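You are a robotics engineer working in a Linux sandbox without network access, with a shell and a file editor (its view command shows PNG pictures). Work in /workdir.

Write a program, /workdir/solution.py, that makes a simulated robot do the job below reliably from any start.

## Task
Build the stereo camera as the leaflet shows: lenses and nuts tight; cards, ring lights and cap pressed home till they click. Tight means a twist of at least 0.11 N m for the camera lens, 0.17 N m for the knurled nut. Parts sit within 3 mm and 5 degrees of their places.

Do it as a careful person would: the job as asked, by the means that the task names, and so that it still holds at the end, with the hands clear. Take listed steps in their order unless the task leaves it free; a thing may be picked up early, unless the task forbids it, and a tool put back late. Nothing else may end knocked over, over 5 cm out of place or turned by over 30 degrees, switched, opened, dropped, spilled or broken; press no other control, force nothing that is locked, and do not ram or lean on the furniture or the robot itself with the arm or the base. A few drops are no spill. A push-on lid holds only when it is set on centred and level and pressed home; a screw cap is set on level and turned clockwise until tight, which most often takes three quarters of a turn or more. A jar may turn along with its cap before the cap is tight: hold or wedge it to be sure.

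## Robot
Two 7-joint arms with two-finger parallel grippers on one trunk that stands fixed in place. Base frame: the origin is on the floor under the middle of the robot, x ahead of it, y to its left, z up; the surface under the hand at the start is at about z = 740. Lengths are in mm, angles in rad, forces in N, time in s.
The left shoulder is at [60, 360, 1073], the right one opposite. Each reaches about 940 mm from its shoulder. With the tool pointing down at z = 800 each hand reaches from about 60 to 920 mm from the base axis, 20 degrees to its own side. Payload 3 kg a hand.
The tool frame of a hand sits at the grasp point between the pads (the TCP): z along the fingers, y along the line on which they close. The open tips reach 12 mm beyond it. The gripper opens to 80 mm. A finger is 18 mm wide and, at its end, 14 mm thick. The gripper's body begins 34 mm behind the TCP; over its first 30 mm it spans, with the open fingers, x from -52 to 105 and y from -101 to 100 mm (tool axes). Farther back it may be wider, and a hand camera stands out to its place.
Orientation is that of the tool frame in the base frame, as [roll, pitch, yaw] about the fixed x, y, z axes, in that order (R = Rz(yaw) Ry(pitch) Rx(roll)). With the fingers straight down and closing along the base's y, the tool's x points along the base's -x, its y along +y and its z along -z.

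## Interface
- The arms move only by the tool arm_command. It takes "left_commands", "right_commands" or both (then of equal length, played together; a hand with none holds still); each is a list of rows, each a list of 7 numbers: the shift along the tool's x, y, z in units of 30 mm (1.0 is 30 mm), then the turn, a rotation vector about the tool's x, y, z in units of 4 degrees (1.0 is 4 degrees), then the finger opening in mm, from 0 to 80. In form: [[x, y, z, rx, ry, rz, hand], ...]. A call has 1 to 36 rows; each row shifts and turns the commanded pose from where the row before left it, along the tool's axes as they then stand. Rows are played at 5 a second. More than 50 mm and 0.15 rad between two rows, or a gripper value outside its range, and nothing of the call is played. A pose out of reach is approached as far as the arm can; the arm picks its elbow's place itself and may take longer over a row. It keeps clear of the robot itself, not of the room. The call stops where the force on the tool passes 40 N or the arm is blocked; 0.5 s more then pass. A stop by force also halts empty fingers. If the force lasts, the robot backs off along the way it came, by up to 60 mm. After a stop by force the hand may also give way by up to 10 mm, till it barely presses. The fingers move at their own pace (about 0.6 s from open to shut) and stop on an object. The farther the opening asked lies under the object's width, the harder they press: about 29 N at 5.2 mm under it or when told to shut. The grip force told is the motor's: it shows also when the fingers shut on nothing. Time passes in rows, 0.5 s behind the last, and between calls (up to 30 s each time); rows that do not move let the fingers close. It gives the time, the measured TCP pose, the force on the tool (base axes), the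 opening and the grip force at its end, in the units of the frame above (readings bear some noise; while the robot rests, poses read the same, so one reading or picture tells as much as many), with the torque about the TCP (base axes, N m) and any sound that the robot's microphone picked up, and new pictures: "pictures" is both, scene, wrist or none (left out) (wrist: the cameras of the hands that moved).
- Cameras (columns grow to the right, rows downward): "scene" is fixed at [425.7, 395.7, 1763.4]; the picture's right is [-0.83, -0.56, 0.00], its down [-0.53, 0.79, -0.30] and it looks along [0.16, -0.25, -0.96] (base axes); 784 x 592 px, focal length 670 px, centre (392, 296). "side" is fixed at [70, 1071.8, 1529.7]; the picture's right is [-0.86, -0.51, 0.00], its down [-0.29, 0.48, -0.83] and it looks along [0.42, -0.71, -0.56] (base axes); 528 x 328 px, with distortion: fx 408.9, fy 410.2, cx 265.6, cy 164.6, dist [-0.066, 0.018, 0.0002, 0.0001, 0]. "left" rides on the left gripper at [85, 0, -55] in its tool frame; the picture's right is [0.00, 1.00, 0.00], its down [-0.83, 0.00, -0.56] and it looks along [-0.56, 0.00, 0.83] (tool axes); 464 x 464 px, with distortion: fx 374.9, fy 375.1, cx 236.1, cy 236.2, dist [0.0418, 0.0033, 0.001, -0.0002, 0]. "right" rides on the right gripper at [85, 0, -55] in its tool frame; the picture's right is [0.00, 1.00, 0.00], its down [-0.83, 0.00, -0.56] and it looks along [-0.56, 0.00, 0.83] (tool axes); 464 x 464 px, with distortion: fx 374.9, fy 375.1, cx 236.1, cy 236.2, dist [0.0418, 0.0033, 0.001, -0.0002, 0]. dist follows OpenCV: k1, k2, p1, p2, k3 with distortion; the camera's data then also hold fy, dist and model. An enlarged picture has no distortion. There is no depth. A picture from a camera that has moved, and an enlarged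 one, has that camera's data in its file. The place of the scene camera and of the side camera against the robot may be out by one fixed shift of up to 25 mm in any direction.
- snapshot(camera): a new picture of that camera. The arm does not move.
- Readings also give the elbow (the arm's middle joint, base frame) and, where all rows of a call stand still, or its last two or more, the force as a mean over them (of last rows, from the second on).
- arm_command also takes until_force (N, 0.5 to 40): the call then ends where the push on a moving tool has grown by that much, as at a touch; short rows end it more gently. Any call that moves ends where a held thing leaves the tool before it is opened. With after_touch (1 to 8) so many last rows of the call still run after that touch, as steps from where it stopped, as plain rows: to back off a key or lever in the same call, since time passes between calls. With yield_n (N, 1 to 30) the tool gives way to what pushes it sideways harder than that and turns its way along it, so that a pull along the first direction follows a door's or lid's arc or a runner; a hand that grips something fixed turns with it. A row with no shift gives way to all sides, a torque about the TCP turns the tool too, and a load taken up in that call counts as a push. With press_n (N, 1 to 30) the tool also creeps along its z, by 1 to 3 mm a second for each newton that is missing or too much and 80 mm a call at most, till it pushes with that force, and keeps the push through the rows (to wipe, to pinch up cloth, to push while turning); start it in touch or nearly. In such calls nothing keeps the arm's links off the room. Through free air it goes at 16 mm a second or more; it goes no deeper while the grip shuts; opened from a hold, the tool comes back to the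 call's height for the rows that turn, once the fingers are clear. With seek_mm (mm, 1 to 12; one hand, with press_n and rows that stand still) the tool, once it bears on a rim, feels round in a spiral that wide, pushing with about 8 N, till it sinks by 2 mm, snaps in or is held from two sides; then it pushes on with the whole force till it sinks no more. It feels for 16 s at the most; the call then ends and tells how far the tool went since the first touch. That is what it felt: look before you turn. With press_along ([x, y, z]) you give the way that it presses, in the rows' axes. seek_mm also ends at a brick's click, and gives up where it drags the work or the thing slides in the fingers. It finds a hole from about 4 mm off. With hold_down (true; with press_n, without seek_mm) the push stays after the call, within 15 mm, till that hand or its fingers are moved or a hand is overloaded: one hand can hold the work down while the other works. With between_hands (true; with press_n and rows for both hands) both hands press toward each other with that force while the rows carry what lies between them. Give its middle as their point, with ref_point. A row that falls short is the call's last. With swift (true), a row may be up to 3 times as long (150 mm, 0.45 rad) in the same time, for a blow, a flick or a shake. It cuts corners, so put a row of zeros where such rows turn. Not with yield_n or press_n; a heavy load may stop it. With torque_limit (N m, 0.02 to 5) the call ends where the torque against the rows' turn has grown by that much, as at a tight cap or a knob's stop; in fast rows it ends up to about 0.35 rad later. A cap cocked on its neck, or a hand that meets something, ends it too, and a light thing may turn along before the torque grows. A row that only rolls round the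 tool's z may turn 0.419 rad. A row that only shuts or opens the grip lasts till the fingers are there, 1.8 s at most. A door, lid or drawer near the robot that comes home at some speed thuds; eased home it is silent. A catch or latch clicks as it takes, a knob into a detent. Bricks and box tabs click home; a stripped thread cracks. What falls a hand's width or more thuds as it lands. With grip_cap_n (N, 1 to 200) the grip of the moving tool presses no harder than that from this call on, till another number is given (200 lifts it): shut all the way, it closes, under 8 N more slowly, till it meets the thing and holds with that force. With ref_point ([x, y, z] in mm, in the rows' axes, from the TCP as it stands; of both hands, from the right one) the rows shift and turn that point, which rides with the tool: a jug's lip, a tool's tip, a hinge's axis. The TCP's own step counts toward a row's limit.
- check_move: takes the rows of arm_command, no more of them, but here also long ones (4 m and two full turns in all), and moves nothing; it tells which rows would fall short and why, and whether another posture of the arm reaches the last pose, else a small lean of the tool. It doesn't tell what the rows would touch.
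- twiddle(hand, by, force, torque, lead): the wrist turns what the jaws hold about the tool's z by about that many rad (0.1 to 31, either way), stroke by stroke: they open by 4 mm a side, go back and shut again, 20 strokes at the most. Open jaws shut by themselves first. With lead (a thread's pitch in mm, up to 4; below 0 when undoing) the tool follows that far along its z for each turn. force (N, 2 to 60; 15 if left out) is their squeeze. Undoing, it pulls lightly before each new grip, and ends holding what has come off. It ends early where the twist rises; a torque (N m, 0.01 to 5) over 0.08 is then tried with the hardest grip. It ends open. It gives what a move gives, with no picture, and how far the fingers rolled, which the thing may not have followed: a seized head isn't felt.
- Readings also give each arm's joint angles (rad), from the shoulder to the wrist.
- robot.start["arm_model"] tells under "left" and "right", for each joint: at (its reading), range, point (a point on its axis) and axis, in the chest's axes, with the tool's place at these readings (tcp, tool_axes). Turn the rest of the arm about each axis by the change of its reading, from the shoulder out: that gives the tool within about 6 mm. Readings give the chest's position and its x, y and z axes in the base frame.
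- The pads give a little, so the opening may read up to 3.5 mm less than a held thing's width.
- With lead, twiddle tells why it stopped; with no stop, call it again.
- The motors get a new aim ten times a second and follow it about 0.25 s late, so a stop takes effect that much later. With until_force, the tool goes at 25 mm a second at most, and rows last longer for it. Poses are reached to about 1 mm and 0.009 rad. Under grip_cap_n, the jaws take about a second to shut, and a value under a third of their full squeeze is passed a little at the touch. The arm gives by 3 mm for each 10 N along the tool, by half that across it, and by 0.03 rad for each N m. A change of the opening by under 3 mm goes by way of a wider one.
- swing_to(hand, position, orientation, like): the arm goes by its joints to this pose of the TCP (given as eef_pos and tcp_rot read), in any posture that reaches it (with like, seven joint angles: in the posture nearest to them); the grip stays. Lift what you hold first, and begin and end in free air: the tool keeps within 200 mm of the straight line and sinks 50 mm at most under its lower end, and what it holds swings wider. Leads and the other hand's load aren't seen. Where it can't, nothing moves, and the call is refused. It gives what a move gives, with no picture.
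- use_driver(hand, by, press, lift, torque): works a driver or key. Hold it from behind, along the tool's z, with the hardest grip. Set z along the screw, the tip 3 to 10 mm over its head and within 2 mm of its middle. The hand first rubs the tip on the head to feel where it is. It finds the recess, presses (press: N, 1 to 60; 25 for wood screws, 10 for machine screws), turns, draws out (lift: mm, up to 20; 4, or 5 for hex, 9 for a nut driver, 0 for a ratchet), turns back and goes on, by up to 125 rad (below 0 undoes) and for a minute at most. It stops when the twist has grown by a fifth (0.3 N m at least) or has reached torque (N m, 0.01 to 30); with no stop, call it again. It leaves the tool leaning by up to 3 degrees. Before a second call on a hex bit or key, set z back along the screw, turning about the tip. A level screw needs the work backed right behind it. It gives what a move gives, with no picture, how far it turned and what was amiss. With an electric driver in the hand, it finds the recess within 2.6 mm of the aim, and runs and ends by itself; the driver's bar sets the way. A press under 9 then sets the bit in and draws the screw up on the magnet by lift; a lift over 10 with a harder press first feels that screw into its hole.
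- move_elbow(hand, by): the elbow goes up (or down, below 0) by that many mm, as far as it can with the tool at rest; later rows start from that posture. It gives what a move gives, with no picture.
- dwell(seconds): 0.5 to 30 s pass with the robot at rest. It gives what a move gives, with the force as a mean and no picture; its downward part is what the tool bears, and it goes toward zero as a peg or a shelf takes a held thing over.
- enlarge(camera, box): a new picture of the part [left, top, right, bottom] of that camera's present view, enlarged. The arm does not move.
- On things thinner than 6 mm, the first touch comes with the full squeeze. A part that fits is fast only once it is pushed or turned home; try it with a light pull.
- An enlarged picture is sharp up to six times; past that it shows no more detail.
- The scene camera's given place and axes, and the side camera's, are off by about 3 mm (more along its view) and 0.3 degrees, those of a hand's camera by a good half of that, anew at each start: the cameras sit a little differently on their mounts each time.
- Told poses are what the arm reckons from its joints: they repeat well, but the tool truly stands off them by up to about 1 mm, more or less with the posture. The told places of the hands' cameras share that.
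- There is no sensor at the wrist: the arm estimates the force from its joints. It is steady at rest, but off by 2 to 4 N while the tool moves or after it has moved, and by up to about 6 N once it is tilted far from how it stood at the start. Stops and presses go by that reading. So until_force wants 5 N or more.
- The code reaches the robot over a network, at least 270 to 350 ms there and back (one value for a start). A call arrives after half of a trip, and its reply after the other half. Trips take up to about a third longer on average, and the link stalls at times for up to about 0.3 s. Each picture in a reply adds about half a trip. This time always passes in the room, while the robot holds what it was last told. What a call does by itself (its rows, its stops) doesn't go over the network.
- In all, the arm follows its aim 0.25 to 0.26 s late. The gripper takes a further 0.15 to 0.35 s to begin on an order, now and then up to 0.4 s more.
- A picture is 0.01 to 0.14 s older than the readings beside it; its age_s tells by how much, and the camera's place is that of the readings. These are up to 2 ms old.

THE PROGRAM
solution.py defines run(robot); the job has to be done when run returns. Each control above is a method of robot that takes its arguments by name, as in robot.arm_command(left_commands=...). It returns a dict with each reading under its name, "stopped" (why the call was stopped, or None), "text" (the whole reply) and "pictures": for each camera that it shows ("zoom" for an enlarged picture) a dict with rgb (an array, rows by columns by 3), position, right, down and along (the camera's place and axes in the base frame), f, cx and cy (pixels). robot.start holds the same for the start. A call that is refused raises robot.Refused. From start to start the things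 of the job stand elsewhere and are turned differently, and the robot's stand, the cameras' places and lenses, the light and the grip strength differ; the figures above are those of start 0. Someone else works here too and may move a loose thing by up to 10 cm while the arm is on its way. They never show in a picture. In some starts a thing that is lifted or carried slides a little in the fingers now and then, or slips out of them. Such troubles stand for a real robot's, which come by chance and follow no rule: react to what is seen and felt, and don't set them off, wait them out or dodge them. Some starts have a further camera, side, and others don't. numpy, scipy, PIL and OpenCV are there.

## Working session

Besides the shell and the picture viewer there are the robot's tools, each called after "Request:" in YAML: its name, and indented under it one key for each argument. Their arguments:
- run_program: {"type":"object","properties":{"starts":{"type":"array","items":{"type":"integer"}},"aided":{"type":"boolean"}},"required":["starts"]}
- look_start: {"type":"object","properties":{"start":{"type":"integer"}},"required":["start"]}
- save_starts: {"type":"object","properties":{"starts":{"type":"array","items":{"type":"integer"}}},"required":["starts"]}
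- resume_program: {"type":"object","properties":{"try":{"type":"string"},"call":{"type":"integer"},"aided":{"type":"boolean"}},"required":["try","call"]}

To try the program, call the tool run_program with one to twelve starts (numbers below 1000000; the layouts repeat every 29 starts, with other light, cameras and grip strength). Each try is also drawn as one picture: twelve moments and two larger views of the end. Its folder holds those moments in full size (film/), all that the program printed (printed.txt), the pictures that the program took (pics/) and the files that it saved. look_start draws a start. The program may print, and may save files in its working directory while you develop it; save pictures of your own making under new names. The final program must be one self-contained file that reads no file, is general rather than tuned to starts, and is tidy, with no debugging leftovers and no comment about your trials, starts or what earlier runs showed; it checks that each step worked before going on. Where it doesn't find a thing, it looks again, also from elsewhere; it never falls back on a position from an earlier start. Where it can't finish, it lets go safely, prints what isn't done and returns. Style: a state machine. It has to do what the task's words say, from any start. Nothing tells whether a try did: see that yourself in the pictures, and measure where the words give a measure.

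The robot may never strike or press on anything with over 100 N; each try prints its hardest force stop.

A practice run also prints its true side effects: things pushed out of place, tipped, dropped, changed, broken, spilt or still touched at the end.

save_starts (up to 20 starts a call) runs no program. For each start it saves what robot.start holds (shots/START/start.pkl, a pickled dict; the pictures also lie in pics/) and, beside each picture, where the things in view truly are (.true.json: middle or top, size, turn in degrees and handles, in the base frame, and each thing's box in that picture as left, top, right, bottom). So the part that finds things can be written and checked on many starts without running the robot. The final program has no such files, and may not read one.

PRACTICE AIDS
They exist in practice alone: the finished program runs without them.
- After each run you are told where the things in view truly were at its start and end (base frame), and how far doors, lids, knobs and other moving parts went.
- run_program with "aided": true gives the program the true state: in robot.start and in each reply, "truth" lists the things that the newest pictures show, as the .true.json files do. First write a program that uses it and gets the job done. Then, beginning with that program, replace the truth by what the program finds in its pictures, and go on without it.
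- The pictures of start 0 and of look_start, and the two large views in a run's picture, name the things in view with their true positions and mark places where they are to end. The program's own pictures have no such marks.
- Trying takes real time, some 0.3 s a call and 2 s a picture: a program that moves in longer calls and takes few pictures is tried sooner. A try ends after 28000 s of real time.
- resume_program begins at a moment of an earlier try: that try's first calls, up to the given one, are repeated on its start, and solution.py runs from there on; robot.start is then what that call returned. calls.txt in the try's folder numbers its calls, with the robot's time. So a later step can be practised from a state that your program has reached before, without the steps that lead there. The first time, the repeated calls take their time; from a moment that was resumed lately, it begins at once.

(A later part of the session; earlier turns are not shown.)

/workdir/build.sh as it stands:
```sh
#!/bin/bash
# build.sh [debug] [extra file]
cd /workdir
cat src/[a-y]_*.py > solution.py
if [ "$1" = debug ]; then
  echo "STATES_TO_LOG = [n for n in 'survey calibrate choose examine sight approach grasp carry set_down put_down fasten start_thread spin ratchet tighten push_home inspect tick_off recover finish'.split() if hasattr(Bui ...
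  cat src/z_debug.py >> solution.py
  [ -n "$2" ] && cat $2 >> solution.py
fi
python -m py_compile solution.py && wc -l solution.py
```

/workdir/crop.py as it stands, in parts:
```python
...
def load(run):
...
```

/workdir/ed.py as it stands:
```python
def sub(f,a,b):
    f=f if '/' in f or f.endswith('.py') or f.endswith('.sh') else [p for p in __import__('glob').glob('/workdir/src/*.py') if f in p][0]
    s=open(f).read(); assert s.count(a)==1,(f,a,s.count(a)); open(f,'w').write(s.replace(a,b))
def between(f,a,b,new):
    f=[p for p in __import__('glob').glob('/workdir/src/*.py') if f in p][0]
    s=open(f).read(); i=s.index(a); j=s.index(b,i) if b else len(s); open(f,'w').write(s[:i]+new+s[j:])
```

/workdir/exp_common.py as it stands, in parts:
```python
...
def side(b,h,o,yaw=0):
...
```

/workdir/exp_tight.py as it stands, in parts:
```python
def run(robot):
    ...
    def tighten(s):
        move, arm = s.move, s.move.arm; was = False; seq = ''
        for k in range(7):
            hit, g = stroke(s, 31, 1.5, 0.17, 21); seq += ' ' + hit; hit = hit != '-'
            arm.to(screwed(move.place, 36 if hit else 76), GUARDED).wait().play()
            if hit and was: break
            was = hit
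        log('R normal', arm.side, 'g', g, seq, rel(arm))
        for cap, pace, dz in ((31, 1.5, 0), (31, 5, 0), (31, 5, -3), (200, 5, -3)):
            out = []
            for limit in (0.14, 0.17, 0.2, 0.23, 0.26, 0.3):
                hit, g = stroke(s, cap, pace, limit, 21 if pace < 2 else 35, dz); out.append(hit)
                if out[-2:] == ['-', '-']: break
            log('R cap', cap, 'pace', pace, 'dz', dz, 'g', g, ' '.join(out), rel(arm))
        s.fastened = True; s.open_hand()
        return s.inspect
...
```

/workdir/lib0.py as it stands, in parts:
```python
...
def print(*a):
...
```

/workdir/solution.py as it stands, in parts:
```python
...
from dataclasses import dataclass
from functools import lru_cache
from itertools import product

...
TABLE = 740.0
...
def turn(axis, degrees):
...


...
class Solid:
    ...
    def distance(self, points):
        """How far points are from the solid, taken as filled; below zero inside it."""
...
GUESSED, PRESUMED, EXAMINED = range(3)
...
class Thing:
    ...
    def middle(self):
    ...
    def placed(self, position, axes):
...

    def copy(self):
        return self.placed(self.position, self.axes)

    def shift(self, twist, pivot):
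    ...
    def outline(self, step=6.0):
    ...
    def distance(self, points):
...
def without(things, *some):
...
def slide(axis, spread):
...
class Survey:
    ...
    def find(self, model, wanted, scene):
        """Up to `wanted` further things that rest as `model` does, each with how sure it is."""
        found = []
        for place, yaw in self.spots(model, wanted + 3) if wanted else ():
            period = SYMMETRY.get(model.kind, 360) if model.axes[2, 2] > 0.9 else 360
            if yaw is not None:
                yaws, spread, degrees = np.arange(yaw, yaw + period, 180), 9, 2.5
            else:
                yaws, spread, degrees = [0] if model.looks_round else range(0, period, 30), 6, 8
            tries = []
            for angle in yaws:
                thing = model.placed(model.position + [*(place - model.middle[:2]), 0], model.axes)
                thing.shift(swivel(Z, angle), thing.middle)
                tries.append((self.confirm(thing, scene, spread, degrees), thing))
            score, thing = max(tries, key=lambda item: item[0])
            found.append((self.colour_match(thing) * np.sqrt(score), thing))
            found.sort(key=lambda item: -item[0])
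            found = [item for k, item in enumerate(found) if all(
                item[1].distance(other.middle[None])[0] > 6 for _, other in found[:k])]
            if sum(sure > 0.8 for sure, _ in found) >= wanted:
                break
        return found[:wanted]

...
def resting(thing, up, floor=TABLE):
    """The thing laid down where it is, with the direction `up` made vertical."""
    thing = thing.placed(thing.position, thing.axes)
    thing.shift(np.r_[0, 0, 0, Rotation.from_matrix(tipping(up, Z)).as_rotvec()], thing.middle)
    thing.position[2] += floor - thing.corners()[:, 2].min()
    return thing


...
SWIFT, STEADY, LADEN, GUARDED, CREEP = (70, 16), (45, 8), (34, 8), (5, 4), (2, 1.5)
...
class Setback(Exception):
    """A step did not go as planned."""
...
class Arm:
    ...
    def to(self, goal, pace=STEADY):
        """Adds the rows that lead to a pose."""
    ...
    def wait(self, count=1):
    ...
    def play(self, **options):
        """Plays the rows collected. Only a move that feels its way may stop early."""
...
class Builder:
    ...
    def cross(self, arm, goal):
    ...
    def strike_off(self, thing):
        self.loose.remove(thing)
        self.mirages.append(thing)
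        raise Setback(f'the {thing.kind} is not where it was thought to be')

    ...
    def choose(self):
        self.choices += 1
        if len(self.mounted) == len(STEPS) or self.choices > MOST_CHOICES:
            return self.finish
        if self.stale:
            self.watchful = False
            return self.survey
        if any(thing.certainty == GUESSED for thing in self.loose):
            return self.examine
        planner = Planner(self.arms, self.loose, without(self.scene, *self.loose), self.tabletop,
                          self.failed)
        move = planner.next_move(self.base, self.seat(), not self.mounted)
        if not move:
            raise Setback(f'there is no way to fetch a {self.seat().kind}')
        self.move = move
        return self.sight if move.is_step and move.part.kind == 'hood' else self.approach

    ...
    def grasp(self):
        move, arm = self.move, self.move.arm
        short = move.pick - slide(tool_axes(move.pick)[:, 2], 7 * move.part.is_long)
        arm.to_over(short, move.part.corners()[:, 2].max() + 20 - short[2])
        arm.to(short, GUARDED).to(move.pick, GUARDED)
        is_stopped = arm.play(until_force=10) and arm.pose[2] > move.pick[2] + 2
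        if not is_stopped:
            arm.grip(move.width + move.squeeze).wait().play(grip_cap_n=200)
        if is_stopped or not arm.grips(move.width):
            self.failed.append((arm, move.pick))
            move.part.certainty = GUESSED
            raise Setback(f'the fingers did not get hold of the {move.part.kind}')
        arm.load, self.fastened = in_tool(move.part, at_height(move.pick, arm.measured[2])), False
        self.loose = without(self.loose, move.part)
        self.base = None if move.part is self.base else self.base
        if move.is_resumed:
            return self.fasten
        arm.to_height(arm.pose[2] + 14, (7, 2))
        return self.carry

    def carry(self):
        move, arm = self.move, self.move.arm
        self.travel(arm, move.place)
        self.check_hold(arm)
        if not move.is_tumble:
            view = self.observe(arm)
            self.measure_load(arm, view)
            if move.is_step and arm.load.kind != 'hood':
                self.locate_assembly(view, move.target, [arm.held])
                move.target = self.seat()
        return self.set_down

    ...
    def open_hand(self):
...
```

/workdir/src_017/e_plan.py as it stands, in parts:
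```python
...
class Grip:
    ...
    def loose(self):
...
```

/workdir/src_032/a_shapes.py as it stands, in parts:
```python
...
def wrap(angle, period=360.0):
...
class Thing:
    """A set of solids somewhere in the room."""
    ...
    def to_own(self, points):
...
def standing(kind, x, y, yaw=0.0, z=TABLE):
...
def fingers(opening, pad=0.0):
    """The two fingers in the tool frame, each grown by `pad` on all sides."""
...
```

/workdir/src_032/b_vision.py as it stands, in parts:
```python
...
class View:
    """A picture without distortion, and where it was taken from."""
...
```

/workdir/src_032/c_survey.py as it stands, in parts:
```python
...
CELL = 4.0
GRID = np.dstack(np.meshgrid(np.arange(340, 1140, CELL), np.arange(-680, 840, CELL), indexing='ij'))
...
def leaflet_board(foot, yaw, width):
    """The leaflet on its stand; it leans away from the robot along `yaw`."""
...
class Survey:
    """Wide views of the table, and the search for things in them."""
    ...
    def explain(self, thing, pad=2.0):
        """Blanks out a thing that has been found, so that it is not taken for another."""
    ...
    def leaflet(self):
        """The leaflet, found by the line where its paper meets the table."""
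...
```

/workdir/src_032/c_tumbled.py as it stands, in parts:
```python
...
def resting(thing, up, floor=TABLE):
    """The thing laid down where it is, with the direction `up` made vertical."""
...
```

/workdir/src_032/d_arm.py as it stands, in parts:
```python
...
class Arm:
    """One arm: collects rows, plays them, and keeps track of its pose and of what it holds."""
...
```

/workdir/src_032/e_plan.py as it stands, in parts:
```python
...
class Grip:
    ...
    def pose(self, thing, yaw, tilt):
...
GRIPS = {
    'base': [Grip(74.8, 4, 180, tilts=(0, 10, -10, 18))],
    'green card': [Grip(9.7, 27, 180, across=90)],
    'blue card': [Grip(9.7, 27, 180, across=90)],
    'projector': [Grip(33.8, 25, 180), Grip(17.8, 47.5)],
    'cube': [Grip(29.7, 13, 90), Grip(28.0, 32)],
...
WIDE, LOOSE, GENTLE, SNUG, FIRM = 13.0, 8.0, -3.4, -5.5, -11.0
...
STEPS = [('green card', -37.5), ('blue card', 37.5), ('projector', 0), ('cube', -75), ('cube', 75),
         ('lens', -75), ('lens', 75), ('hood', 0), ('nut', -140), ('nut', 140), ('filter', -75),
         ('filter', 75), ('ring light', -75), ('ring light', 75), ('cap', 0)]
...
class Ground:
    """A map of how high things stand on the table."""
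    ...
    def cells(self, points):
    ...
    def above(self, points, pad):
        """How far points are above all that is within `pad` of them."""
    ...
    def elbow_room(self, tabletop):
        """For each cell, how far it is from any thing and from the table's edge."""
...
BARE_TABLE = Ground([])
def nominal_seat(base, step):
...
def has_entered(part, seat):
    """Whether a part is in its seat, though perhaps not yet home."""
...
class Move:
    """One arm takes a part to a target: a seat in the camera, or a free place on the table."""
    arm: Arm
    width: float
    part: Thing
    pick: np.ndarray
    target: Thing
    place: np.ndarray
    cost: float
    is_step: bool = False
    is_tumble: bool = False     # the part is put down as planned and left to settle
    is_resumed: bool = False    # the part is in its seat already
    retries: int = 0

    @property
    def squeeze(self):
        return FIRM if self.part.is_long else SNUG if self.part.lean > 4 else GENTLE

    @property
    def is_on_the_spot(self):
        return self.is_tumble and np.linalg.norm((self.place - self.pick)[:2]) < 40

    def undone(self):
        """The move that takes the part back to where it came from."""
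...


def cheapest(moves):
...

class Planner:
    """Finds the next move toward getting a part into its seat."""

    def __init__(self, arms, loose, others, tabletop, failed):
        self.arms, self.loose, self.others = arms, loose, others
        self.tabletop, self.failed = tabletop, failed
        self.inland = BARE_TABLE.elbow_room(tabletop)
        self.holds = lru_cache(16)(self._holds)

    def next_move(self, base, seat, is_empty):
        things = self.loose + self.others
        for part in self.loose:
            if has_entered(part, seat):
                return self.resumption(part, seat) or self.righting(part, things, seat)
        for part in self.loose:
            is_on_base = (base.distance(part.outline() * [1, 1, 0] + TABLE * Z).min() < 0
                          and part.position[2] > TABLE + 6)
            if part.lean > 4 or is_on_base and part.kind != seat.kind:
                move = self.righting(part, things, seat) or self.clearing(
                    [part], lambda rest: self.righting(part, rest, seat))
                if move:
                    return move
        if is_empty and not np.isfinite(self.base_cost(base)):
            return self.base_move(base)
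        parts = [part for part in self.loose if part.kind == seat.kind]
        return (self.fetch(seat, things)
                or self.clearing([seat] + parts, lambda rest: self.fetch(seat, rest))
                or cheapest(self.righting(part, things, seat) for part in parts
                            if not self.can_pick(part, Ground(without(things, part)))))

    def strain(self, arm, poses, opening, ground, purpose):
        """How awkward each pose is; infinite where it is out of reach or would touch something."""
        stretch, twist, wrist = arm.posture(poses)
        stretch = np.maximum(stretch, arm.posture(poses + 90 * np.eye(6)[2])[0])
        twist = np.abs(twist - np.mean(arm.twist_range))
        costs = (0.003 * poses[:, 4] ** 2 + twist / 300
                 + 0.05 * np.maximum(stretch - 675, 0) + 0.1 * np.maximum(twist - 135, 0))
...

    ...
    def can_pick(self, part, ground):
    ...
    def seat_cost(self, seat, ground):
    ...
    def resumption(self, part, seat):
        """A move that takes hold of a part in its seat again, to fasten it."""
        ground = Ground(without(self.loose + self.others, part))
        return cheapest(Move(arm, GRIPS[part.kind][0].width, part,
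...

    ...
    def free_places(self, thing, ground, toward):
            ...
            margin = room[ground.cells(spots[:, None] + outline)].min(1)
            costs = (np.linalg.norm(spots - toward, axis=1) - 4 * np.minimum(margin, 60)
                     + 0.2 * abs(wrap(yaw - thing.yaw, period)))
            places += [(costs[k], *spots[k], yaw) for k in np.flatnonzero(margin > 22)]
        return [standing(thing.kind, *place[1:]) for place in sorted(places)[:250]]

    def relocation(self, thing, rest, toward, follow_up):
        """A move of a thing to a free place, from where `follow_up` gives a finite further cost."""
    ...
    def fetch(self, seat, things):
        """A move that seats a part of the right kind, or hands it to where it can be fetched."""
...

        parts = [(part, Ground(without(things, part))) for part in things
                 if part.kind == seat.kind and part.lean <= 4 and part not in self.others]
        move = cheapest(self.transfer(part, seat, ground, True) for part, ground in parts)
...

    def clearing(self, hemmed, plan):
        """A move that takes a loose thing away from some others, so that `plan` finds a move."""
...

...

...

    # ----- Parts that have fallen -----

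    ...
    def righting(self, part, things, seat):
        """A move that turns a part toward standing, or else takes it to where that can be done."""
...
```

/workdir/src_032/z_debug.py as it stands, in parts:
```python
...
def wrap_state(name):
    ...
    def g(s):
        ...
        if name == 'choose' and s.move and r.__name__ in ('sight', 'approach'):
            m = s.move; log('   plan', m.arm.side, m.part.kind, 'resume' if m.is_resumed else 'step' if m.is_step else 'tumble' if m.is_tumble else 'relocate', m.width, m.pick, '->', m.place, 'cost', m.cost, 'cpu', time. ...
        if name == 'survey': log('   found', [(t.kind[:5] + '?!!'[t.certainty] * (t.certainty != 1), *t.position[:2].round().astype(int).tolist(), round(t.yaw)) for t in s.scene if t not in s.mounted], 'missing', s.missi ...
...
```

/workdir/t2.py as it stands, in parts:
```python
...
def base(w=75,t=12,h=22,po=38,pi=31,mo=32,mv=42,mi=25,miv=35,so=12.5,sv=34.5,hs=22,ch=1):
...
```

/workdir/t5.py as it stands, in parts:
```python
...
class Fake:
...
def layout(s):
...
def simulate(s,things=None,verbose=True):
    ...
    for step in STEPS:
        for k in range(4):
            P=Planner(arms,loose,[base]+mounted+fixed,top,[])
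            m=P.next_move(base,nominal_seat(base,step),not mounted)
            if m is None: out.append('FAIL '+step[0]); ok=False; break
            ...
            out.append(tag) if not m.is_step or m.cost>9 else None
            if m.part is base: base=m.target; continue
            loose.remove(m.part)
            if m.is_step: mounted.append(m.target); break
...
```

```bash
cd /workdir && export OMP_NUM_THREADS=1 && python - <<'E'
from ed import *
sub('a_shapes',"from functools import lru_cache\n","from functools import lru_cache, partial\n")
sub('e_plan',"""    is_resumed: bool = False    # the part is in its seat already
""","""    is_resumed: bool = False    # the part is in its seat already
    is_drag: bool = False       # the whole camera slides along with the part
""")
sub('e_plan',"""        return FIRM if self.part.is_long else SNUG if self.part.lean > 4 else GENTLE
""","""        return FIRM if self.part.is_long or self.is_drag else SNUG if self.part.lean > 4 else GENTLE
""")
between('e_plan',"class Planner:","    def strain(",'''class Planner:
    """Finds the next move toward getting a part into its seat."""

    def __init__(self, arms, camera, loose, fixtures, tabletop, failed):
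        self.arms, self.camera, self.loose, self.fixtures = arms, camera, loose, fixtures
        self.base, self.things = camera[0], loose + camera + fixtures
        self.tabletop, self.failed = tabletop, failed
        self.inland = BARE_TABLE.elbow_room(tabletop)
        self.holds = lru_cache(16)(self._holds)

    def next_move(self, seat):
        return self.part_move(seat) or self.dragging(seat)

    def part_move(self, seat):
        """The next move with the camera standing where it is, unless the base is still bare."""
        things = self.things
        for part in self.loose:
            if has_entered(part, seat):
                return self.resumption(part, seat) or self.righting(part, things, seat)
        for part in self.loose:
            is_on_base = (self.base.distance(part.outline() * [1, 1, 0] + TABLE * Z).min() < 0
                          and part.position[2] > TABLE + 6)
            if part.lean > 4 or is_on_base and part.kind != seat.kind:
                plan = partial(self.righting, part, seat=seat)
                if move := plan(things) or self.clearing([part], plan):
                    return move
        if self.camera == [self.base] and not np.isfinite(self.base_cost(self.base)):
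            return self.base_move()
        parts = [part for part in self.loose if part.kind == seat.kind]
        return (self.forestalling()
                or self.fetch(seat, things)
                or self.clearing([seat] + parts, partial(self.fetch, seat))
                or cheapest(self.righting(part, things, seat) for part in parts
                            if not self.can_pick(part, Ground(without(things, part)))))

''')
sub('e_plan',"ground = Ground(without(self.loose + self.others, part))","ground = Ground(without(self.things, part))")
sub('e_plan',"if part.kind == seat.kind and part.lean <= 4 and part not in self.others]","if part.kind == seat.kind and part.lean <= 4 and part in self.loose]")
between('e_plan',"    def clearing(","    # ----- Parts that have fallen",'''    # ----- Making room -----

    def removal(self, thing, spots, things):
        """A move of a thing to a free place well away from some spots."""
        return self.relocation(thing, without(things, thing), thing.position[:2],
                               lambda place, _: 0 if place.distance(spots).min() > 150 else np.inf)

    def clearing(self, hemmed, plan):
        """A move that takes a loose thing away from some others, so that `plan` finds a move."""
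        things, spots = self.things, np.array([thing.middle for thing in hemmed])
        near = sorted((thing for thing in self.loose if thing not in hemmed and thing.lean <= 4
                       and 'card' not in thing.kind and thing.distance(spots).min() < 150),
                      key=lambda thing: thing.distance(spots).min() - 2 * thing.bounds.half[2])
        if not near or not plan(without(things, *near)):
            return None
        for blocker in [thing for thing in near if plan(without(things, thing))] + near:
            if move := self.removal(blocker, spots, things):
                return move
        return None

    def forestalling(self):
        """A move that takes a part away from where the growing camera would hem it in."""
        seats = [nominal_seat(self.base, step) for step in STEPS]
        spots = np.array([seat.position for seat in seats])
        for part in self.loose:
            last = max(k for k, seat in enumerate(seats) if seat.kind == part.kind)
            if (last < len(self.camera) or part.lean > 4 or 'card' in part.kind
                    or part.distance(spots).min() > 150):
                continue
            built = [seat.moved(side * seat.axes[:, 1])
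                     for seat in seats[:last] for side in (-8, 8)]
            if self.can_pick(part, BARE_TABLE) and not self.can_pick(part, Ground(built)):
                plan = partial(self.removal, part, spots)
                if move := plan(self.things) or self.clearing([part], plan):
                    return move
        return None

    def base_cost(self, base):
        """How awkward the most demanding steps are with the base standing so."""
        bare = Ground(self.fixtures)
        hooded = Ground(self.fixtures + [nominal_seat(base, ('hood', 0))])
        return sum(self.seat_cost(nominal_seat(base, step), hooded if step[0] == 'nut' else bare)
                   for step in STEPS if step[0] in ('lens', 'hood', 'nut'))

    def base_move(self):
        """A move of the bare base to where the arms can do every step."""
        return self.relocation(self.base, self.loose + self.fixtures,
                               np.array([620.0, self.base.position[1] / 2]),
                               lambda place, _: self.base_cost(place))

    def dragging(self, seat):
        """A move that slides the camera over the table, to where the work can go on."""
        ground = Ground(self.loose + self.fixtures)
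        room = ground.elbow_room(self.tabletop)
        holds = [(arm, handle, cost, pick) for handle in self.camera
                 if handle.kind in ('base', 'projector', 'hood') for arm in self.arms
                 for cost, pick in self.holds(arm, GRIPS[handle.kind][0], handle,
                                              Ground(without(self.things, handle)), 'pick').values()]
        for length, angle in product((50, 90, 140), (180, 135, 225, 90, 270, 45, 315, 0)):
            shift = length * turn(Z, angle) @ X
            path = self.base.outline(12.0) + np.linspace(0, shift, 11)[:, None]
            margins = room[ground.cells(path)].min(1)
            if margins[1:].min() < np.clip(margins[0] - 2, 1, 10) or margins[-1] < 15:
                continue
            moves = []
            for arm, handle, cost, pick in holds:
                width, place = GRIPS[handle.kind][0].width, pick + slide(shift, 1)
                cost += self.strain(arm, place[None], width + LOOSE, ground, 'put')[0]
                moves += [Move(arm, width, handle, pick, handle.moved(shift), place, cost,
                               is_drag=True)] * bool(np.isfinite(cost))
            then = Planner(self.arms, [thing.moved(shift) for thing in self.camera], self.loose,
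                           self.fixtures, self.tabletop, self.failed)
            if moves and then.part_move(seat.moved(shift)):
                return cheapest(moves)
        return None

''')
sub('a_shapes',"""    def copy(self):
        return self.placed(self.position, self.axes)
""","""    def moved(self, offset):
        return self.placed(self.position + offset, self.axes)

    def copy(self):
        return self.moved(0)
""")
sub('c_tumbled',"    thing = thing.placed(thing.position, thing.axes)\n","    thing = thing.copy()\n")
sub('c_survey',"thing = model.placed(model.position + [*(place - model.middle[:2]), 0], model.axes)","thing = model.moved([*(place - model.middle[:2]), 0])")
sub('f_build',"""        planner = Planner(self.arms, self.loose, without(self.scene, *self.loose), self.tabletop,
                          self.failed)
        move = planner.next_move(self.base, self.seat(), not self.mounted)
""","""        move = Planner(self.arms, self.assembly, self.loose, list(self.fixtures.values()),
                       self.tabletop, self.failed).next_move(self.seat())
""")
sub('f_build',"""        if self.stale:
            self.watchful = False
""","""        if self.stale or any(thing.certainty == GUESSED for thing in self.assembly):
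            self.watchful = False
""")
sub('f_build',"""        self.loose.remove(thing)
        self.mirages.append(thing)
""","""        self.loose = without(self.loose, thing)
        self.mirages.append(thing)
""")
sub('f_build',"""            raise Setback(f'the fingers did not get hold of the {move.part.kind}')
""","""            raise Setback(f'the fingers did not get hold of the {move.part.kind}')
        if move.is_drag:
            return self.drag
""")
sub('f_build',"""    def carry(self):
""",'''    def drag(self):
        """Slides the camera without lifting it, and has the table looked over afterward."""
        move, arm = self.move, self.move.arm
        start = arm.measured
        arm.to(np.r_[move.place[:2], arm.pose[2:]], GUARDED).wait().play(until_force=20)
        for thing in self.assembly:
            thing.position[:2] += (arm.measured - start)[:2]
        self.open_hand()
        self.cross(arm, arm.pose)
        return self.survey

    def carry(self):
''')
sub('/workdir/build.sh',"approach grasp carry","approach grasp drag carry")
sub('/workdir/src/z_debug.py',"'resume' if m.is_resumed","'drag' if m.is_drag else 'resume' if m.is_resumed")
sub('/workdir/t5.py',"""            P=Planner(arms,loose,[base]+mounted+fixed,top,[])
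            m=P.next_move(base,nominal_seat(base,step),not mounted)""","""            m=Planner(arms,[base]+mounted,loose,fixed,top,[]).next_move(nominal_seat(base,step))""")
sub('/workdir/t5.py',"            if m.part is base: base=m.target; continue\n","""            if m.is_drag:
                out[-1]='DRAG '+out[-1]; d=m.target.position-m.part.position; base=base.moved(d); mounted=[t.moved(d) for t in mounted]; continue
            if m.part is base: base=m.target; continue
""")
sub('/workdir/t5.py',"for k in range(4):","for k in range(7):")
E
grep -n "others" src/e_plan.py; grep -ln "Planner(" *.py; ./build.sh; awk 'length>100{print FILENAME": "FNR}' solution.py; (timeout 560 python t5.py $(seq 0 14) > /tmp/a.txt 2>&1 &); timeout 560 python t5.py $(seq 15 28); sleep 5; cat /tmp/a.txt
```

```text
428:        """A move that takes a loose thing away from some others, so that `plan` finds a move."""
exp_drop.py
exp_hood.py
exp_slip.py
solution.py
solution_032.py
t10.py
t13.py
t5.py
2408 solution.py
solution.py: 1641
15 4s R:hood>(556,-104,91) t-26 KNOB
16 6s R:lens>(628,-32,-52) t-26; L:hood>(772,328,138) t-33 KNOB c22; R:nut t-26 c11
17 5s R:hood>(772,-104,68); L:nut>(532,-224,15)
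18 5s L:hood>(532,280,-91); L:nut>(508,-104,31)
19 3s R:lens>(508,64,83) t-10
20 5s R:cap>(844,-248,92) t-10; L:hood>(652,376,85) t-26 KNOB
21 5s L:hood>(772,184,-70); L:nut>(604,-56,22)
22 5s L:hood>(460,328,-89); L:nut>(460,-8,119)
23 4s L:gree t33 c9; L:hood>(892,400,-29) t-18 KNOB; L:cube>(580,40,128) KNOB; L:hood>(556,112,90) t-10 KNOB; L:nut>(580,-8,8)
24 4s R:lens>(604,-128,-153) t-18; L:hood>(724,-80,-145) t-26 KNOB; L:nut>(628,-104,-24)
25 5s L:hood>(868,352,64) t-10 KNOB; L:nut>(556,40,-75)
26 3s L:hood>(652,520,-91) t-10 KNOB; L:nut>(628,-80,-142); R:nut t-26 c9
27 3s R:nut t-26 c10
28 3s 
0 7s R:lens>(652,112,3) t10; L:nut>(628,-80,138)
1 4s L:lens>(484,64,159) t18; L:nut>(652,-8,57)
2 3s L:hood>(580,64,-91) t-18 KNOB; L:nut>(580,-8,-92)
3 5s L:hood>(700,-32,175) t-10 KNOB; L:nut>(604,-32,-124)
4 5s L:hood>(796,112,77) t-18 KNOB; L:nut>(556,-8,92) t-26 c22
5 4s L:cube>(676,280,-58) t-26 KNOB; L:hood>(772,160,-66) t-18 KNOB; L:nut>(724,-104,-94) t10
6 14s L:base>(604,136,-58) c23; L:nut>(556,-8,40); R:nut t-26 c10
7 3s R:hood>(820,-32,-120) t-18 KNOB; R:lens>(628,-176,-160) t26; R:hood>(772,-104,-120) t-10 KNOB; L:nut>(652,-176,127) t-18
8 3s 
9 6s R:lens>(580,184,178); L:lens>(532,-32,153) t-10; L:hood>(604,328,-95) t-10 KNOB; L:nut>(604,-32,106); R:nut t-26 c9
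10 5s R:hood>(844,-272,-87); R:nut t-26 c10
11 5s R:lens>(604,112,127); R:lens>(628,-152,98) t-10; L:hood>(700,424,95) t-26 KNOB
```

```bash
cd /workdir && export OMP_NUM_THREADS=1 && cat /tmp/a.txt | tail -3; python - <<'E'
from ed import *
sub('e_plan',"""        return self.relocation(thing, without(things, thing), thing.position[:2],
                               lambda place, _: 0 if""","""        toward = np.array([min(thing.position[0], 680), thing.position[1]])
        return self.relocation(thing, without(things, thing), toward,
                               lambda place, _: 0 if""")
sub('e_plan',"""        holds = [(arm, handle, cost, pick) for handle in self.camera
                 if handle.kind in ('base', 'projector', 'hood') for arm in self.arms
                 for cost, pick in self.holds(arm, GRIPS[handle.kind][0], handle,
                                              Ground(without(self.things, handle)), 'pick').values()]
""","""        handles = [(thing, Ground(without(self.things, thing))) for thing in self.camera
                   if thing.kind in ('base', 'projector', 'hood')]
        holds = [(arm, handle, *hold) for handle, rest in handles for arm in self.arms
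                 for hold in self.holds(arm, GRIPS[handle.kind][0], handle, rest, 'pick').values()]
""")
E
./build.sh; awk 'length>100{print FILENAME": "FNR}' solution.py; (timeout 560 python t5.py $(seq 0 14) > /tmp/a.txt 2>&1 &); timeout 560 python t5.py $(seq 15 28); sleep 15; cat /tmp/a.txt; cat t10.py t13.py | head -90
```

```text
12 4s L:hood>(820,328,51)
13 4s L:proj>(508,-56,-7) KNOB; R:nut t-26 c13
14 3s R:lens>(676,136,18) t10; L:nut>(652,-56,-13)
2409 solution.py
15 3s R:hood>(556,-104,91) t-26 KNOB
16 5s R:lens>(628,-32,-52) t-26; L:hood>(772,328,138) t-33 KNOB c22; R:nut t-26 c11
17 4s R:hood>(772,-104,68); L:nut>(532,-224,15)
18 4s L:hood>(532,280,-91); L:nut>(508,-104,31)
19 3s R:lens>(508,64,83) t-10
20 5s R:cap>(844,-248,92) t-10; L:hood>(652,376,85) t-26 KNOB
21 4s L:hood>(772,184,-70); L:nut>(604,-56,22)
22 4s L:hood>(460,328,-89); L:nut>(460,-8,119)
23 4s L:gree t33 c9; L:hood>(580,448,-89) t18; L:cube>(580,40,128) KNOB; L:nut>(580,-8,8)
24 4s R:lens>(604,-128,-153) t-18; L:hood>(724,-80,-145) t-26 KNOB; L:nut>(628,-104,-24)
25 5s L:hood>(580,520,-86); L:nut>(556,40,-75)
26 4s L:hood>(652,544,-91) t-10 KNOB; L:nut>(628,-80,-142); R:nut t-26 c9
27 3s R:nut t-26 c10
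28 2s 
0 5s R:lens>(652,112,3) t10; L:nut>(628,-80,138)
1 3s L:lens>(484,64,159) t18; L:nut>(652,-8,57)
2 3s L:hood>(580,64,-91) t-18 KNOB; L:nut>(580,-8,-92)
3 4s L:hood>(700,-32,175) t-10 KNOB; L:nut>(604,-32,-124)
4 5s L:hood>(796,112,77) t-18 KNOB; L:nut>(556,-8,92) t-26 c22
5 3s L:cube>(676,280,-58) t-26 KNOB; L:hood>(772,160,-66) t-18 KNOB; L:nut>(724,-104,-94) t10
6 13s L:base>(604,136,-58) c23; L:nut>(556,-8,40); R:nut t-26 c10
7 3s R:hood>(796,-80,-120) t-10 KNOB; R:lens>(628,-176,-160) t26; L:nut>(652,-176,127) t-18
8 3s 
9 6s R:lens>(580,184,178); L:lens>(532,-32,153) t-10; L:hood>(604,328,-95) t-10 KNOB; L:nut>(604,-32,106); R:nut t-26 c9
10 4s R:hood>(844,-272,-87); R:nut t-26 c10
11 5s R:lens>(604,112,127); R:lens>(628,-152,98) t-10; L:hood>(700,424,95) t-26 KNOB
12 4s L:hood>(820,328,51)
13 4s L:proj>(508,-56,-7) KNOB; R:nut t-26 c13
14 3s R:lens>(676,136,18) t10; L:nut>(652,-56,-13)
"""planner test: a part of each kind in each attitude at random places"""
from t5 import *
def one(s):
    rng=np.random.default_rng(s); st=pickle.load(open('/workdir/shots/0/start.pkl','rb')); arms=[Arm(Fake(st),h) for h in ('left','right')]
    T=layout(s); base=[t for t in T if t.kind=='base'][0]; hood=[t for t in T if t.kind=='hood'][0]
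    fixed=[standing('holder',*np.mean([t.position[:2] for t in T if 'card' in t.kind],0),90),leaflet_board(*LEAF.get(s,((max(915,hood.position[0]+85,*[t.position[0]+75 for t in T if abs(t.position[1]-hood.position[1])<230]),hood.position[1]),0)),420)]
    top=(GRID[...,0]>min(t.position[0] for t in T)-30)&(GRID[...,1]>-520)&(GRID[...,1]<760)
    for n in rng.choice(15,int(sys.argv[1]),replace=False):
        loose=[t for t in T if t is not base]; mounted=[]
        for k,step in enumerate(STEPS[:n+1]):
            p=[t for t in loose if t.kind==step[0]][0]; loose.remove(p)
            if k<n: mounted.append(nominal_seat(base,step))
        seat=nominal_seat(base,STEPS[n]); G=Ground(loose+[base]+mounted+fixed); up=[X,Y,-Z][rng.integers(3)] if p.kind not in('hood','filter') else Y
        while 1:
            f=rng.random(); xy=p.position[:2]*f+(1-f)*seat.position[:2]+rng.normal(size=2)*50
            q=standing(p.kind,*xy,rng.uniform(0,360)); q=resting(q,q.axes@up)
            if G.above(q.outline(3)*[1,1,0]+[0,0,740.5],2).min()>0 and xy[0]>top.any(1).argmax()*4+350: break
        loose.append(q); out=[]; t0=time.time()
        for k in range(6):
            m=Planner(arms,loose,[base]+mounted+fixed,top,[]).next_move(base,seat,False)
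            if m is None: out.append('FAIL'); break
            out.append('%s:%s w%d t%d>%d r%d d%d q%d%s'%(m.arm.side[0],m.part.kind[:4],m.width,m.pick[4],m.place[4],m.pick[5],np.linalg.norm((m.place-m.pick)[:2]),quarters(m.target.axes[2]),' STEP' if m.is_step else ''))
            if m.is_step: break
            loose.remove(m.part); loose.append(m.target)
        print(s,p.kind,up.astype(int),xy.round(),'%.0fs'%(time.time()-t0),' | '.join(out),flush=True)
if __name__=='__main__':
    import multiprocessing as mp
    mp.Pool(2).map(one,list(map(int,sys.argv[2:])),1)
"""planner test: a part of each kind in each attitude at random places"""
from t5 import *
def one(s):
    rng=np.random.default_rng(s); st=pickle.load(open('/workdir/shots/0/start.pkl','rb')); arms=[Arm(Fake(st),h) for h in ('left','right')]
    T=layout(s); base=[t for t in T if t.kind=='base'][0]; hood=[t for t in T if t.kind=='hood'][0]
    fixed=[standing('holder',*np.mean([t.position[:2] for t in T if 'card' in t.kind],0),90),leaflet_board(*LEAF.get(s,((max(915,hood.position[0]+85,*[t.position[0]+75 for t in T if abs(t.position[1]-hood.position[1])<230]),hood.position[1]),0)),420)]
    top=(GRID[...,0]>min(t.position[0] for t in T)-30)&(GRID[...,1]>-520)&(GRID[...,1]<760)
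    for n in [7]*int(sys.argv[1]):
        loose=[t for t in T if t is not base]; mounted=[]
        for k,step in enumerate(STEPS[:n+1]):
            p=[t for t in loose if t.kind==step[0]][0]; loose.remove(p)
            if k<n: mounted.append(nominal_seat(base,step))
        seat=nominal_seat(base,STEPS[n]); G=Ground(loose+[base]+mounted+fixed); up=[X,Y,-Z][rng.integers(3)] if p.kind not in('hood','filter') else Y
        while 1:
            f=rng.random(); xy=p.position[:2]*f+(1-f)*seat.position[:2]+rng.normal(size=2)*50
            q=standing(p.kind,*xy,rng.uniform(0,360)); q=resting(q,q.axes@up)
            if G.above(q.outline(3)*[1,1,0]+[0,0,740.5],2).min()>0 and xy[0]>top.any(1).argmax()*4+350: break
        loose.append(q); out=[]; t0=time.time()
        for k in range(6):
            m=Planner(arms,loose,[base]+mounted+fixed,top,[]).next_move(base,seat,False)
            if m is None:
                P=Planner(arms,loose,[base]+mounted+fixed,top,[]); h=loose[-1]; tt=P.turnings(h,Ground(without(loose+P.others,h))); out.append('FAIL collar %s up %s leaf %d turnings %s'%(h.to_room([0,0,81]).round(),h.axes[:2,2].round(1),fixed[1].distance(h.to_room([[0,0,81]]))[0],[(t.arm.side[0],int(t.pick[4]),int(t.tilt),quarters(t.up)) for t in tt][:6])); break
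            out.append('%s:%s w%d t%d>%d r%d d%d q%d%s'%(m.arm.side[0],m.part.kind[:4],m.width,m.pick[4],m.place[4],m.pick[5],np.linalg.norm((m.place-m.pick)[:2]),quarters(m.target.axes[2]),' STEP' if m.is_step else ''))
            if m.is_step: break
            loose.remove(m.part); loose.append(m.target)
        print(s,p.kind,up.astype(int),xy.round(),'%.0fs'%(time.time()-t0),' | '.join(out),flush=True)
if __name__=='__main__':
    import multiprocessing as mp
    mp.Pool(2).map(one,list(map(int,sys.argv[2:])),1)
```

```bash
cd /workdir && export OMP_NUM_THREADS=1 && python - <<'E'
from ed import *
sub('e_plan',"""            costs = (np.linalg.norm(spots - toward, axis=1) - 4 * np.minimum(margin, 60)
                     + 0.2 * abs(wrap(yaw - thing.yaw, period)))
""","""            costs = (np.linalg.norm(spots - toward, axis=1) - 4 * np.minimum(margin, 60)
                     + np.maximum(spots[:, 0] - 740, 0) + 0.2 * abs(wrap(yaw - thing.yaw, period)))
""")
E
ls runs/032_start20/pics | sed -n 1,24p | tr '\n' ' '; cat runs/032_start20/pics/001_zoom.json; echo; cat > mkrooms.py <<'E'
from t5 import *
rooms={}
runs={}
for r in sorted(glob.glob('runs/02[48]_start*')+glob.glob('runs/03*_start*')): runs[int(r.split('start')[1])%29]=r
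for s,r in sorted(runs.items()):
    fs=sorted(glob.glob(r+'/pics/*_zoom.json'))[:6]; views=[]
    for f in fs:
        c=json.load(open(f)); c['rgb']=cv2.imread(f[:-4]+'png')[:,:,::-1]
        v=View(c); A=v.axes; R=np.c_[-.83*A[:,1]-.56*A[:,2],A[:,0],-.56*A[:,1]+.83*A[:,2]]
        v.hand=Thing('hand',v.eye-R@[85,0,-55],R,fingers(80,1)); views.append(v)
    S=Survey(views); T=layout(s); hood=[t for t in T if t.kind=='hood'][0]; S.explain(hood); b=S.leaflet()
    rooms[s]=(S.tabletop,b.position[:2],b.yaw,2*b.bounds.half[1]); g=GRID[S.tabletop]
    print(s,len(T),b.position.round(),round(b.yaw),2*b.bounds.half[1].round(),g.min(0),g.max(0),flush=True)
pickle.dump(rooms,open('rooms.pkl','wb'))
E
python mkrooms.py
```

```text
000_left.json 000_left.png 000_right.json 000_right.png 000_scene.json 000_scene.png 000_side.json 000_side.png 003_zoom.json 003_zoom.png 006_zoom.json 006_zoom.png 008_zoom.json 008_zoom.png 012_zoom.json 012_zoom.png 014_zoom.json 014_zoom.png 017_zoom.json 017_zoom.png 020_zoom.json 020_zoom.png 022_zoom.json 022_zoom.png 
0 16 [932. 275. 740.] 10 414.0 [ 440. -540.] [1136.  788.]
1 16 [932. 226. 740.] 16 416.0 [ 432. -512.] [1136.  788.]
2 16 [921. 162. 740.] 2 412.0 [ 484. -644.] [1136.  740.]
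3 16 [927. 122. 740.] 5 414.0 [ 432. -508.] [1136.  788.]
4 16 [989.  66. 740.] -4 414.0 [ 488. -644.] [1136.  740.]
5 16 [1005.   52.  740.] 4 416.0 [ 536. -660.] [1136.  692.]
6 16 [925. 104. 740.] -3 416.0 [ 436. -636.] [1136.  788.]
7 16 [998.  38. 740.] 8 416.0 [ 484. -660.] [1136.  692.]
8 16 [921. -85. 740.] -14 428.0 [ 440. -660.] [1136.  692.]
9 16 [974. 138. 740.] -13 416.0 [ 488. -544.] [1136.  788.]
10 16 [878.  64. 740.] 13 410.0 [ 412. -640.] [1136.  744.]
11 16 [1030.  136.  740.] -4 410.0 [ 540. -644.] [1136.  740.]
12 16 [923.  50. 740.] -1 412.0 [ 432. -540.] [1136.  788.]
13 16 [898.  32. 740.] 3 416.0 [ 436. -652.] [1136.  740.]
14 16 [987.  94. 740.] 9 410.0 [ 488. -660.] [1136.  788.]
15 16 [ 949. -104.  740.] -9 432.0 [ 488. -660.] [1136.  688.]
16 16 [1030.  208.  740.] -2 412.0 [ 540. -536.] [1136.  796.]
17 16 [950. -70. 740.] 13 416.0 [ 436. -660.] [1136.  684.]
18 16 [953.  96. 740.] 5 410.0 [ 440. -644.] [1136.  740.]
19 16 [956.  67. 740.] 19 414.0 [ 436. -620.] [1136.  788.]
20 16 [980. 106. 740.] 1 412.0 [ 488. -660.] [1136.  692.]
21 16 [902. 290. 740.] -12 414.0 [ 412. -508.] [1136.  788.]
22 16 [894. 193. 740.] -12 420.0 [ 408. -540.] [1136.  788.]
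23 16 [964.  32. 740.] -2 416.0 [ 488. -660.] [1136.  692.]
24 16 [993. 182. 740.] -4 412.0 [ 488. -652.] [1136.  788.]
25 16 [939. 112. 740.] 6 410.0 [ 488. -648.] [1136.  788.]
26 16 [981. 175. 740.] -20 414.0 [ 540. -640.] [1136.  788.]
27 16 [932.   2. 740.] 4 422.0 [ 436. -620.] [1136.  792.]
28 16 [921.  42. 740.] 3 412.0 [ 436. -632.] [1136.  788.]cat: runs/032_start20/pics/001_zoom.json: No such file or directory
```

```bash
cd /workdir && export OMP_NUM_THREADS=1 && cat > t25.py <<'E'
"""planner Monte Carlo in the real rooms: t25.py count seed layouts..."""
from t5 import *
ROOMS=pickle.load(open('rooms.pkl','rb'))
ARMS=[Arm(Fake(pickle.load(open('/workdir/shots/0/start.pkl','rb'))),h) for h in ('left','right')]
def room(s):
    T=layout(s); top,foot,yaw,w=ROOMS[s]; base=[t for t in T if t.kind=='base'][0]
    return top,[standing('holder',*np.mean([t.position[:2] for t in T if 'card' in t.kind],0),90),leaflet_board(foot,yaw,w)],[base],without(T,base)
def advance(top,fixed,cam,loose,out,limit=8):
    cam,loose=list(cam),list(loose); first=None
    for k in range(limit):
        m=Planner(ARMS,cam,loose,fixed,top,[]).next_move(nominal_seat(cam[0],STEPS[len(cam)-1]))
        if m is None: out.append('FAIL'); return None
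        if not m.is_step: out.append('%s%s:%s%s>(%d,%d)'%('DRAG ' if m.is_drag else '',m.arm.side[0],m.part.kind[:4],'~' if m.is_tumble else '',*m.target.position[:2]))
        if m.is_drag: d=m.target.position-m.part.position; cam=[t.moved(d) for t in cam]; continue
        if m.part is cam[0]: cam=[m.target]; continue
        loose.remove(m.part)
        if m.is_step: return cam+[m.target],loose
        loose.append(m.target)
    out.append('LOOP')
def free(q,things,top,pad):
    G=Ground(things); c=np.rint((q.outline(8)[:,:2]-GRID[0,0])/CELL).astype(int)
    return G.above(q.outline(3)*[1,1,0]+[0,0,740.5],pad).min()>0 and (c>=0).all() and (c<top.shape).all() and top[tuple(c.T)].all()
def one(s):
    rng=np.random.default_rng(s+100*int(sys.argv[2])); top,fixed,cam,loose=room(s); states=[]; out=[]; t0=time.time()
    while len(cam)<16:
        states.append((cam,loose)); r=advance(top,fixed,cam,loose,out)
        if not r: break
        cam,loose=r
    print(s,'plain %.0fs'%(time.time()-t0),'; '.join(out),flush=True)
    for _ in range(int(sys.argv[1])):
        n=rng.integers(len(states)); cam,loose=states[n]; seat=nominal_seat(cam[0],STEPS[n]); ps=[t for t in loose if t.kind==seat.kind]; p=ps[rng.integers(len(ps))]
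        rest=without(loose,p); how=rng.choice(['moved','fell','fell']) if 'card' not in p.kind else 'fell'
        for _ in range(200):
            if how=='moved': q=p.moved(turn(Z,rng.uniform(0,360))@X*85); pad=12
            else:
                f=rng.random()**.5; xy=p.position[:2]*f+(1-f)*seat.position[:2]+rng.normal(size=2)*40; pad=2
                up=[X,Y,-Z,Z][rng.integers(4)] if p.kind not in('hood','filter') else [Y,Z,Z][rng.integers(3)]
                if 'card' in p.kind and up is Z: up=X
                q=standing(p.kind,*xy,rng.uniform(0,360) if p.kind!='hood' else p.yaw+rng.normal()*25); q=resting(q,q.axes@up)
            if free(q,rest+cam+fixed,top,pad): break
        else: continue
        out=[]; t0=time.time(); r=advance(top,fixed,cam,rest+[q],out)
        if r and q in r[1]: r=advance(top,fixed,*r,out)
        print(s,'step',n,p.kind,how,'lean',round(q.lean),q.middle[:2].round(),'rel',cam[0].to_own(q.middle[None])[0,:2].round(),'%.0fs'%(time.time()-t0),'; '.join(out),flush=True)
if __name__=='__main__':
    import multiprocessing as mp
    mp.Pool(2).map(one,list(map(int,sys.argv[3:])) or range(29),1)
E
time timeout 570 python t25.py 14 0 > /tmp/mc0.txt 2>&1; grep plain /tmp/mc0.txt | sort -n; grep -c step /tmp/mc0.txt; grep -E "FAIL|LOOP|DRAG|Error" /tmp/mc0.txt
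```

```text
0 plain 5s r:lens>(652,112); l:nut>(628,-80)
1 plain 3s l:lens>(484,64); l:nut>(652,-8)
2 plain 3s l:hood>(580,88); l:nut>(580,-8)
3 plain 4s l:hood>(580,-104); l:nut>(604,-32)
4 plain 4s l:hood>(628,424); l:nut>(556,40)
5 plain 4s l:hood>(772,160); l:nut>(724,-104)
6 plain 17s l:base>(580,160); l:nut>(556,-8)
7 plain 3s r:hood>(796,-80); r:lens>(556,-56); l:nut>(532,-32)
8 plain 3s 
9 plain 6s r:lens>(580,184); l:lens>(556,-32); l:hood>(604,352); l:nut>(604,-32)
10 plain 4s l:hood>(748,520)
11 plain 5s r:lens>(580,88); r:lens>(604,-128); l:hood>(700,424)
12 plain 5s l:hood>(820,328)
13 plain 4s l:proj>(508,-80)
14 plain 3s r:lens>(676,136); l:nut>(652,-56)
15 plain 3s r:hood>(556,-104)
16 plain 4s r:lens>(628,-32); l:hood>(724,376)
17 plain 4s r:hood>(772,-104); l:nut>(532,-224)
18 plain 5s l:hood>(508,256); l:nut>(508,-152)
19 plain 3s r:lens>(508,16)
20 plain 6s l:cap>(580,280); l:hood>(796,-56)
21 plain 5s l:hood>(748,208); l:nut>(604,-56)
22 plain 5s l:hood>(460,328); l:nut>(556,-176)
23 plain 5s l:hood>(580,448); l:cube>(580,16); l:nut>(556,40)
24 plain 4s r:lens>(580,-104); l:hood>(580,-176); l:nut>(604,-104)
25 plain 5s l:hood>(628,520); l:nut>(556,40)
26 plain 4s l:hood>(628,520); l:nut>(628,-56)
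27 plain 3s 
28 plain 3s 
406
2 step 7 hood fell lean 90 [837.  84.] rel [  4. 134.] 1s DRAG l:proj>(653,86); r:hood~>(721,-156)
3 step 9 nut fell lean 90 [644. 125.] rel [67. 60.] 1s DRAG l:hood>(591,248); l:nut~>(684,116); l:nut~>(692,123)
7 step 6 lens moved lean 0 [ 956. -130.] rel [190. 293.] 4s FAIL
9 step 6 lens moved lean 0 [889.  -8.] rel [114. 160.] 2s FAIL
11 step 2 projector moved lean 0 [1005.  426.] rel [-385.  271.] 1s FAIL
11 step 7 hood moved lean 0 [958.  29.] rel [ 12. 224.] 8s FAIL
11 step 7 hood moved lean 0 [963.  92.] rel [-51. 229.] 8s FAIL
14 step 13 ring light moved lean 0 [927.  53.] rel [-135. -337.] 3s FAIL
16 step 6 lens fell lean 180 [936. -90.] rel [235. 196.] 8s FAIL
19 step 6 lens fell lean 90 [940. -89.] rel [-232. -312.] 4s FAIL
25 step 10 filter moved lean 0 [ 965. -213.] rel [313. 285.] 6s FAIL
26 step 0 green card fell lean 90 [896. 345.] rel [-266.  152.] 1s FAIL
real	3m7.712s
user	6m8.179s
sys	0m2.196s
```

Request:
save_starts:
  starts: [49,78]

```text
shots/49: start.pkl, pics/000_scene.true.json, pics/000_right.true.json, pics/000_left.true.json, pics/000_side.true.json
shots/78: start.pkl, pics/000_scene.true.json, pics/000_right.true.json, pics/000_left.true.json, pics/000_side.true.json
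```

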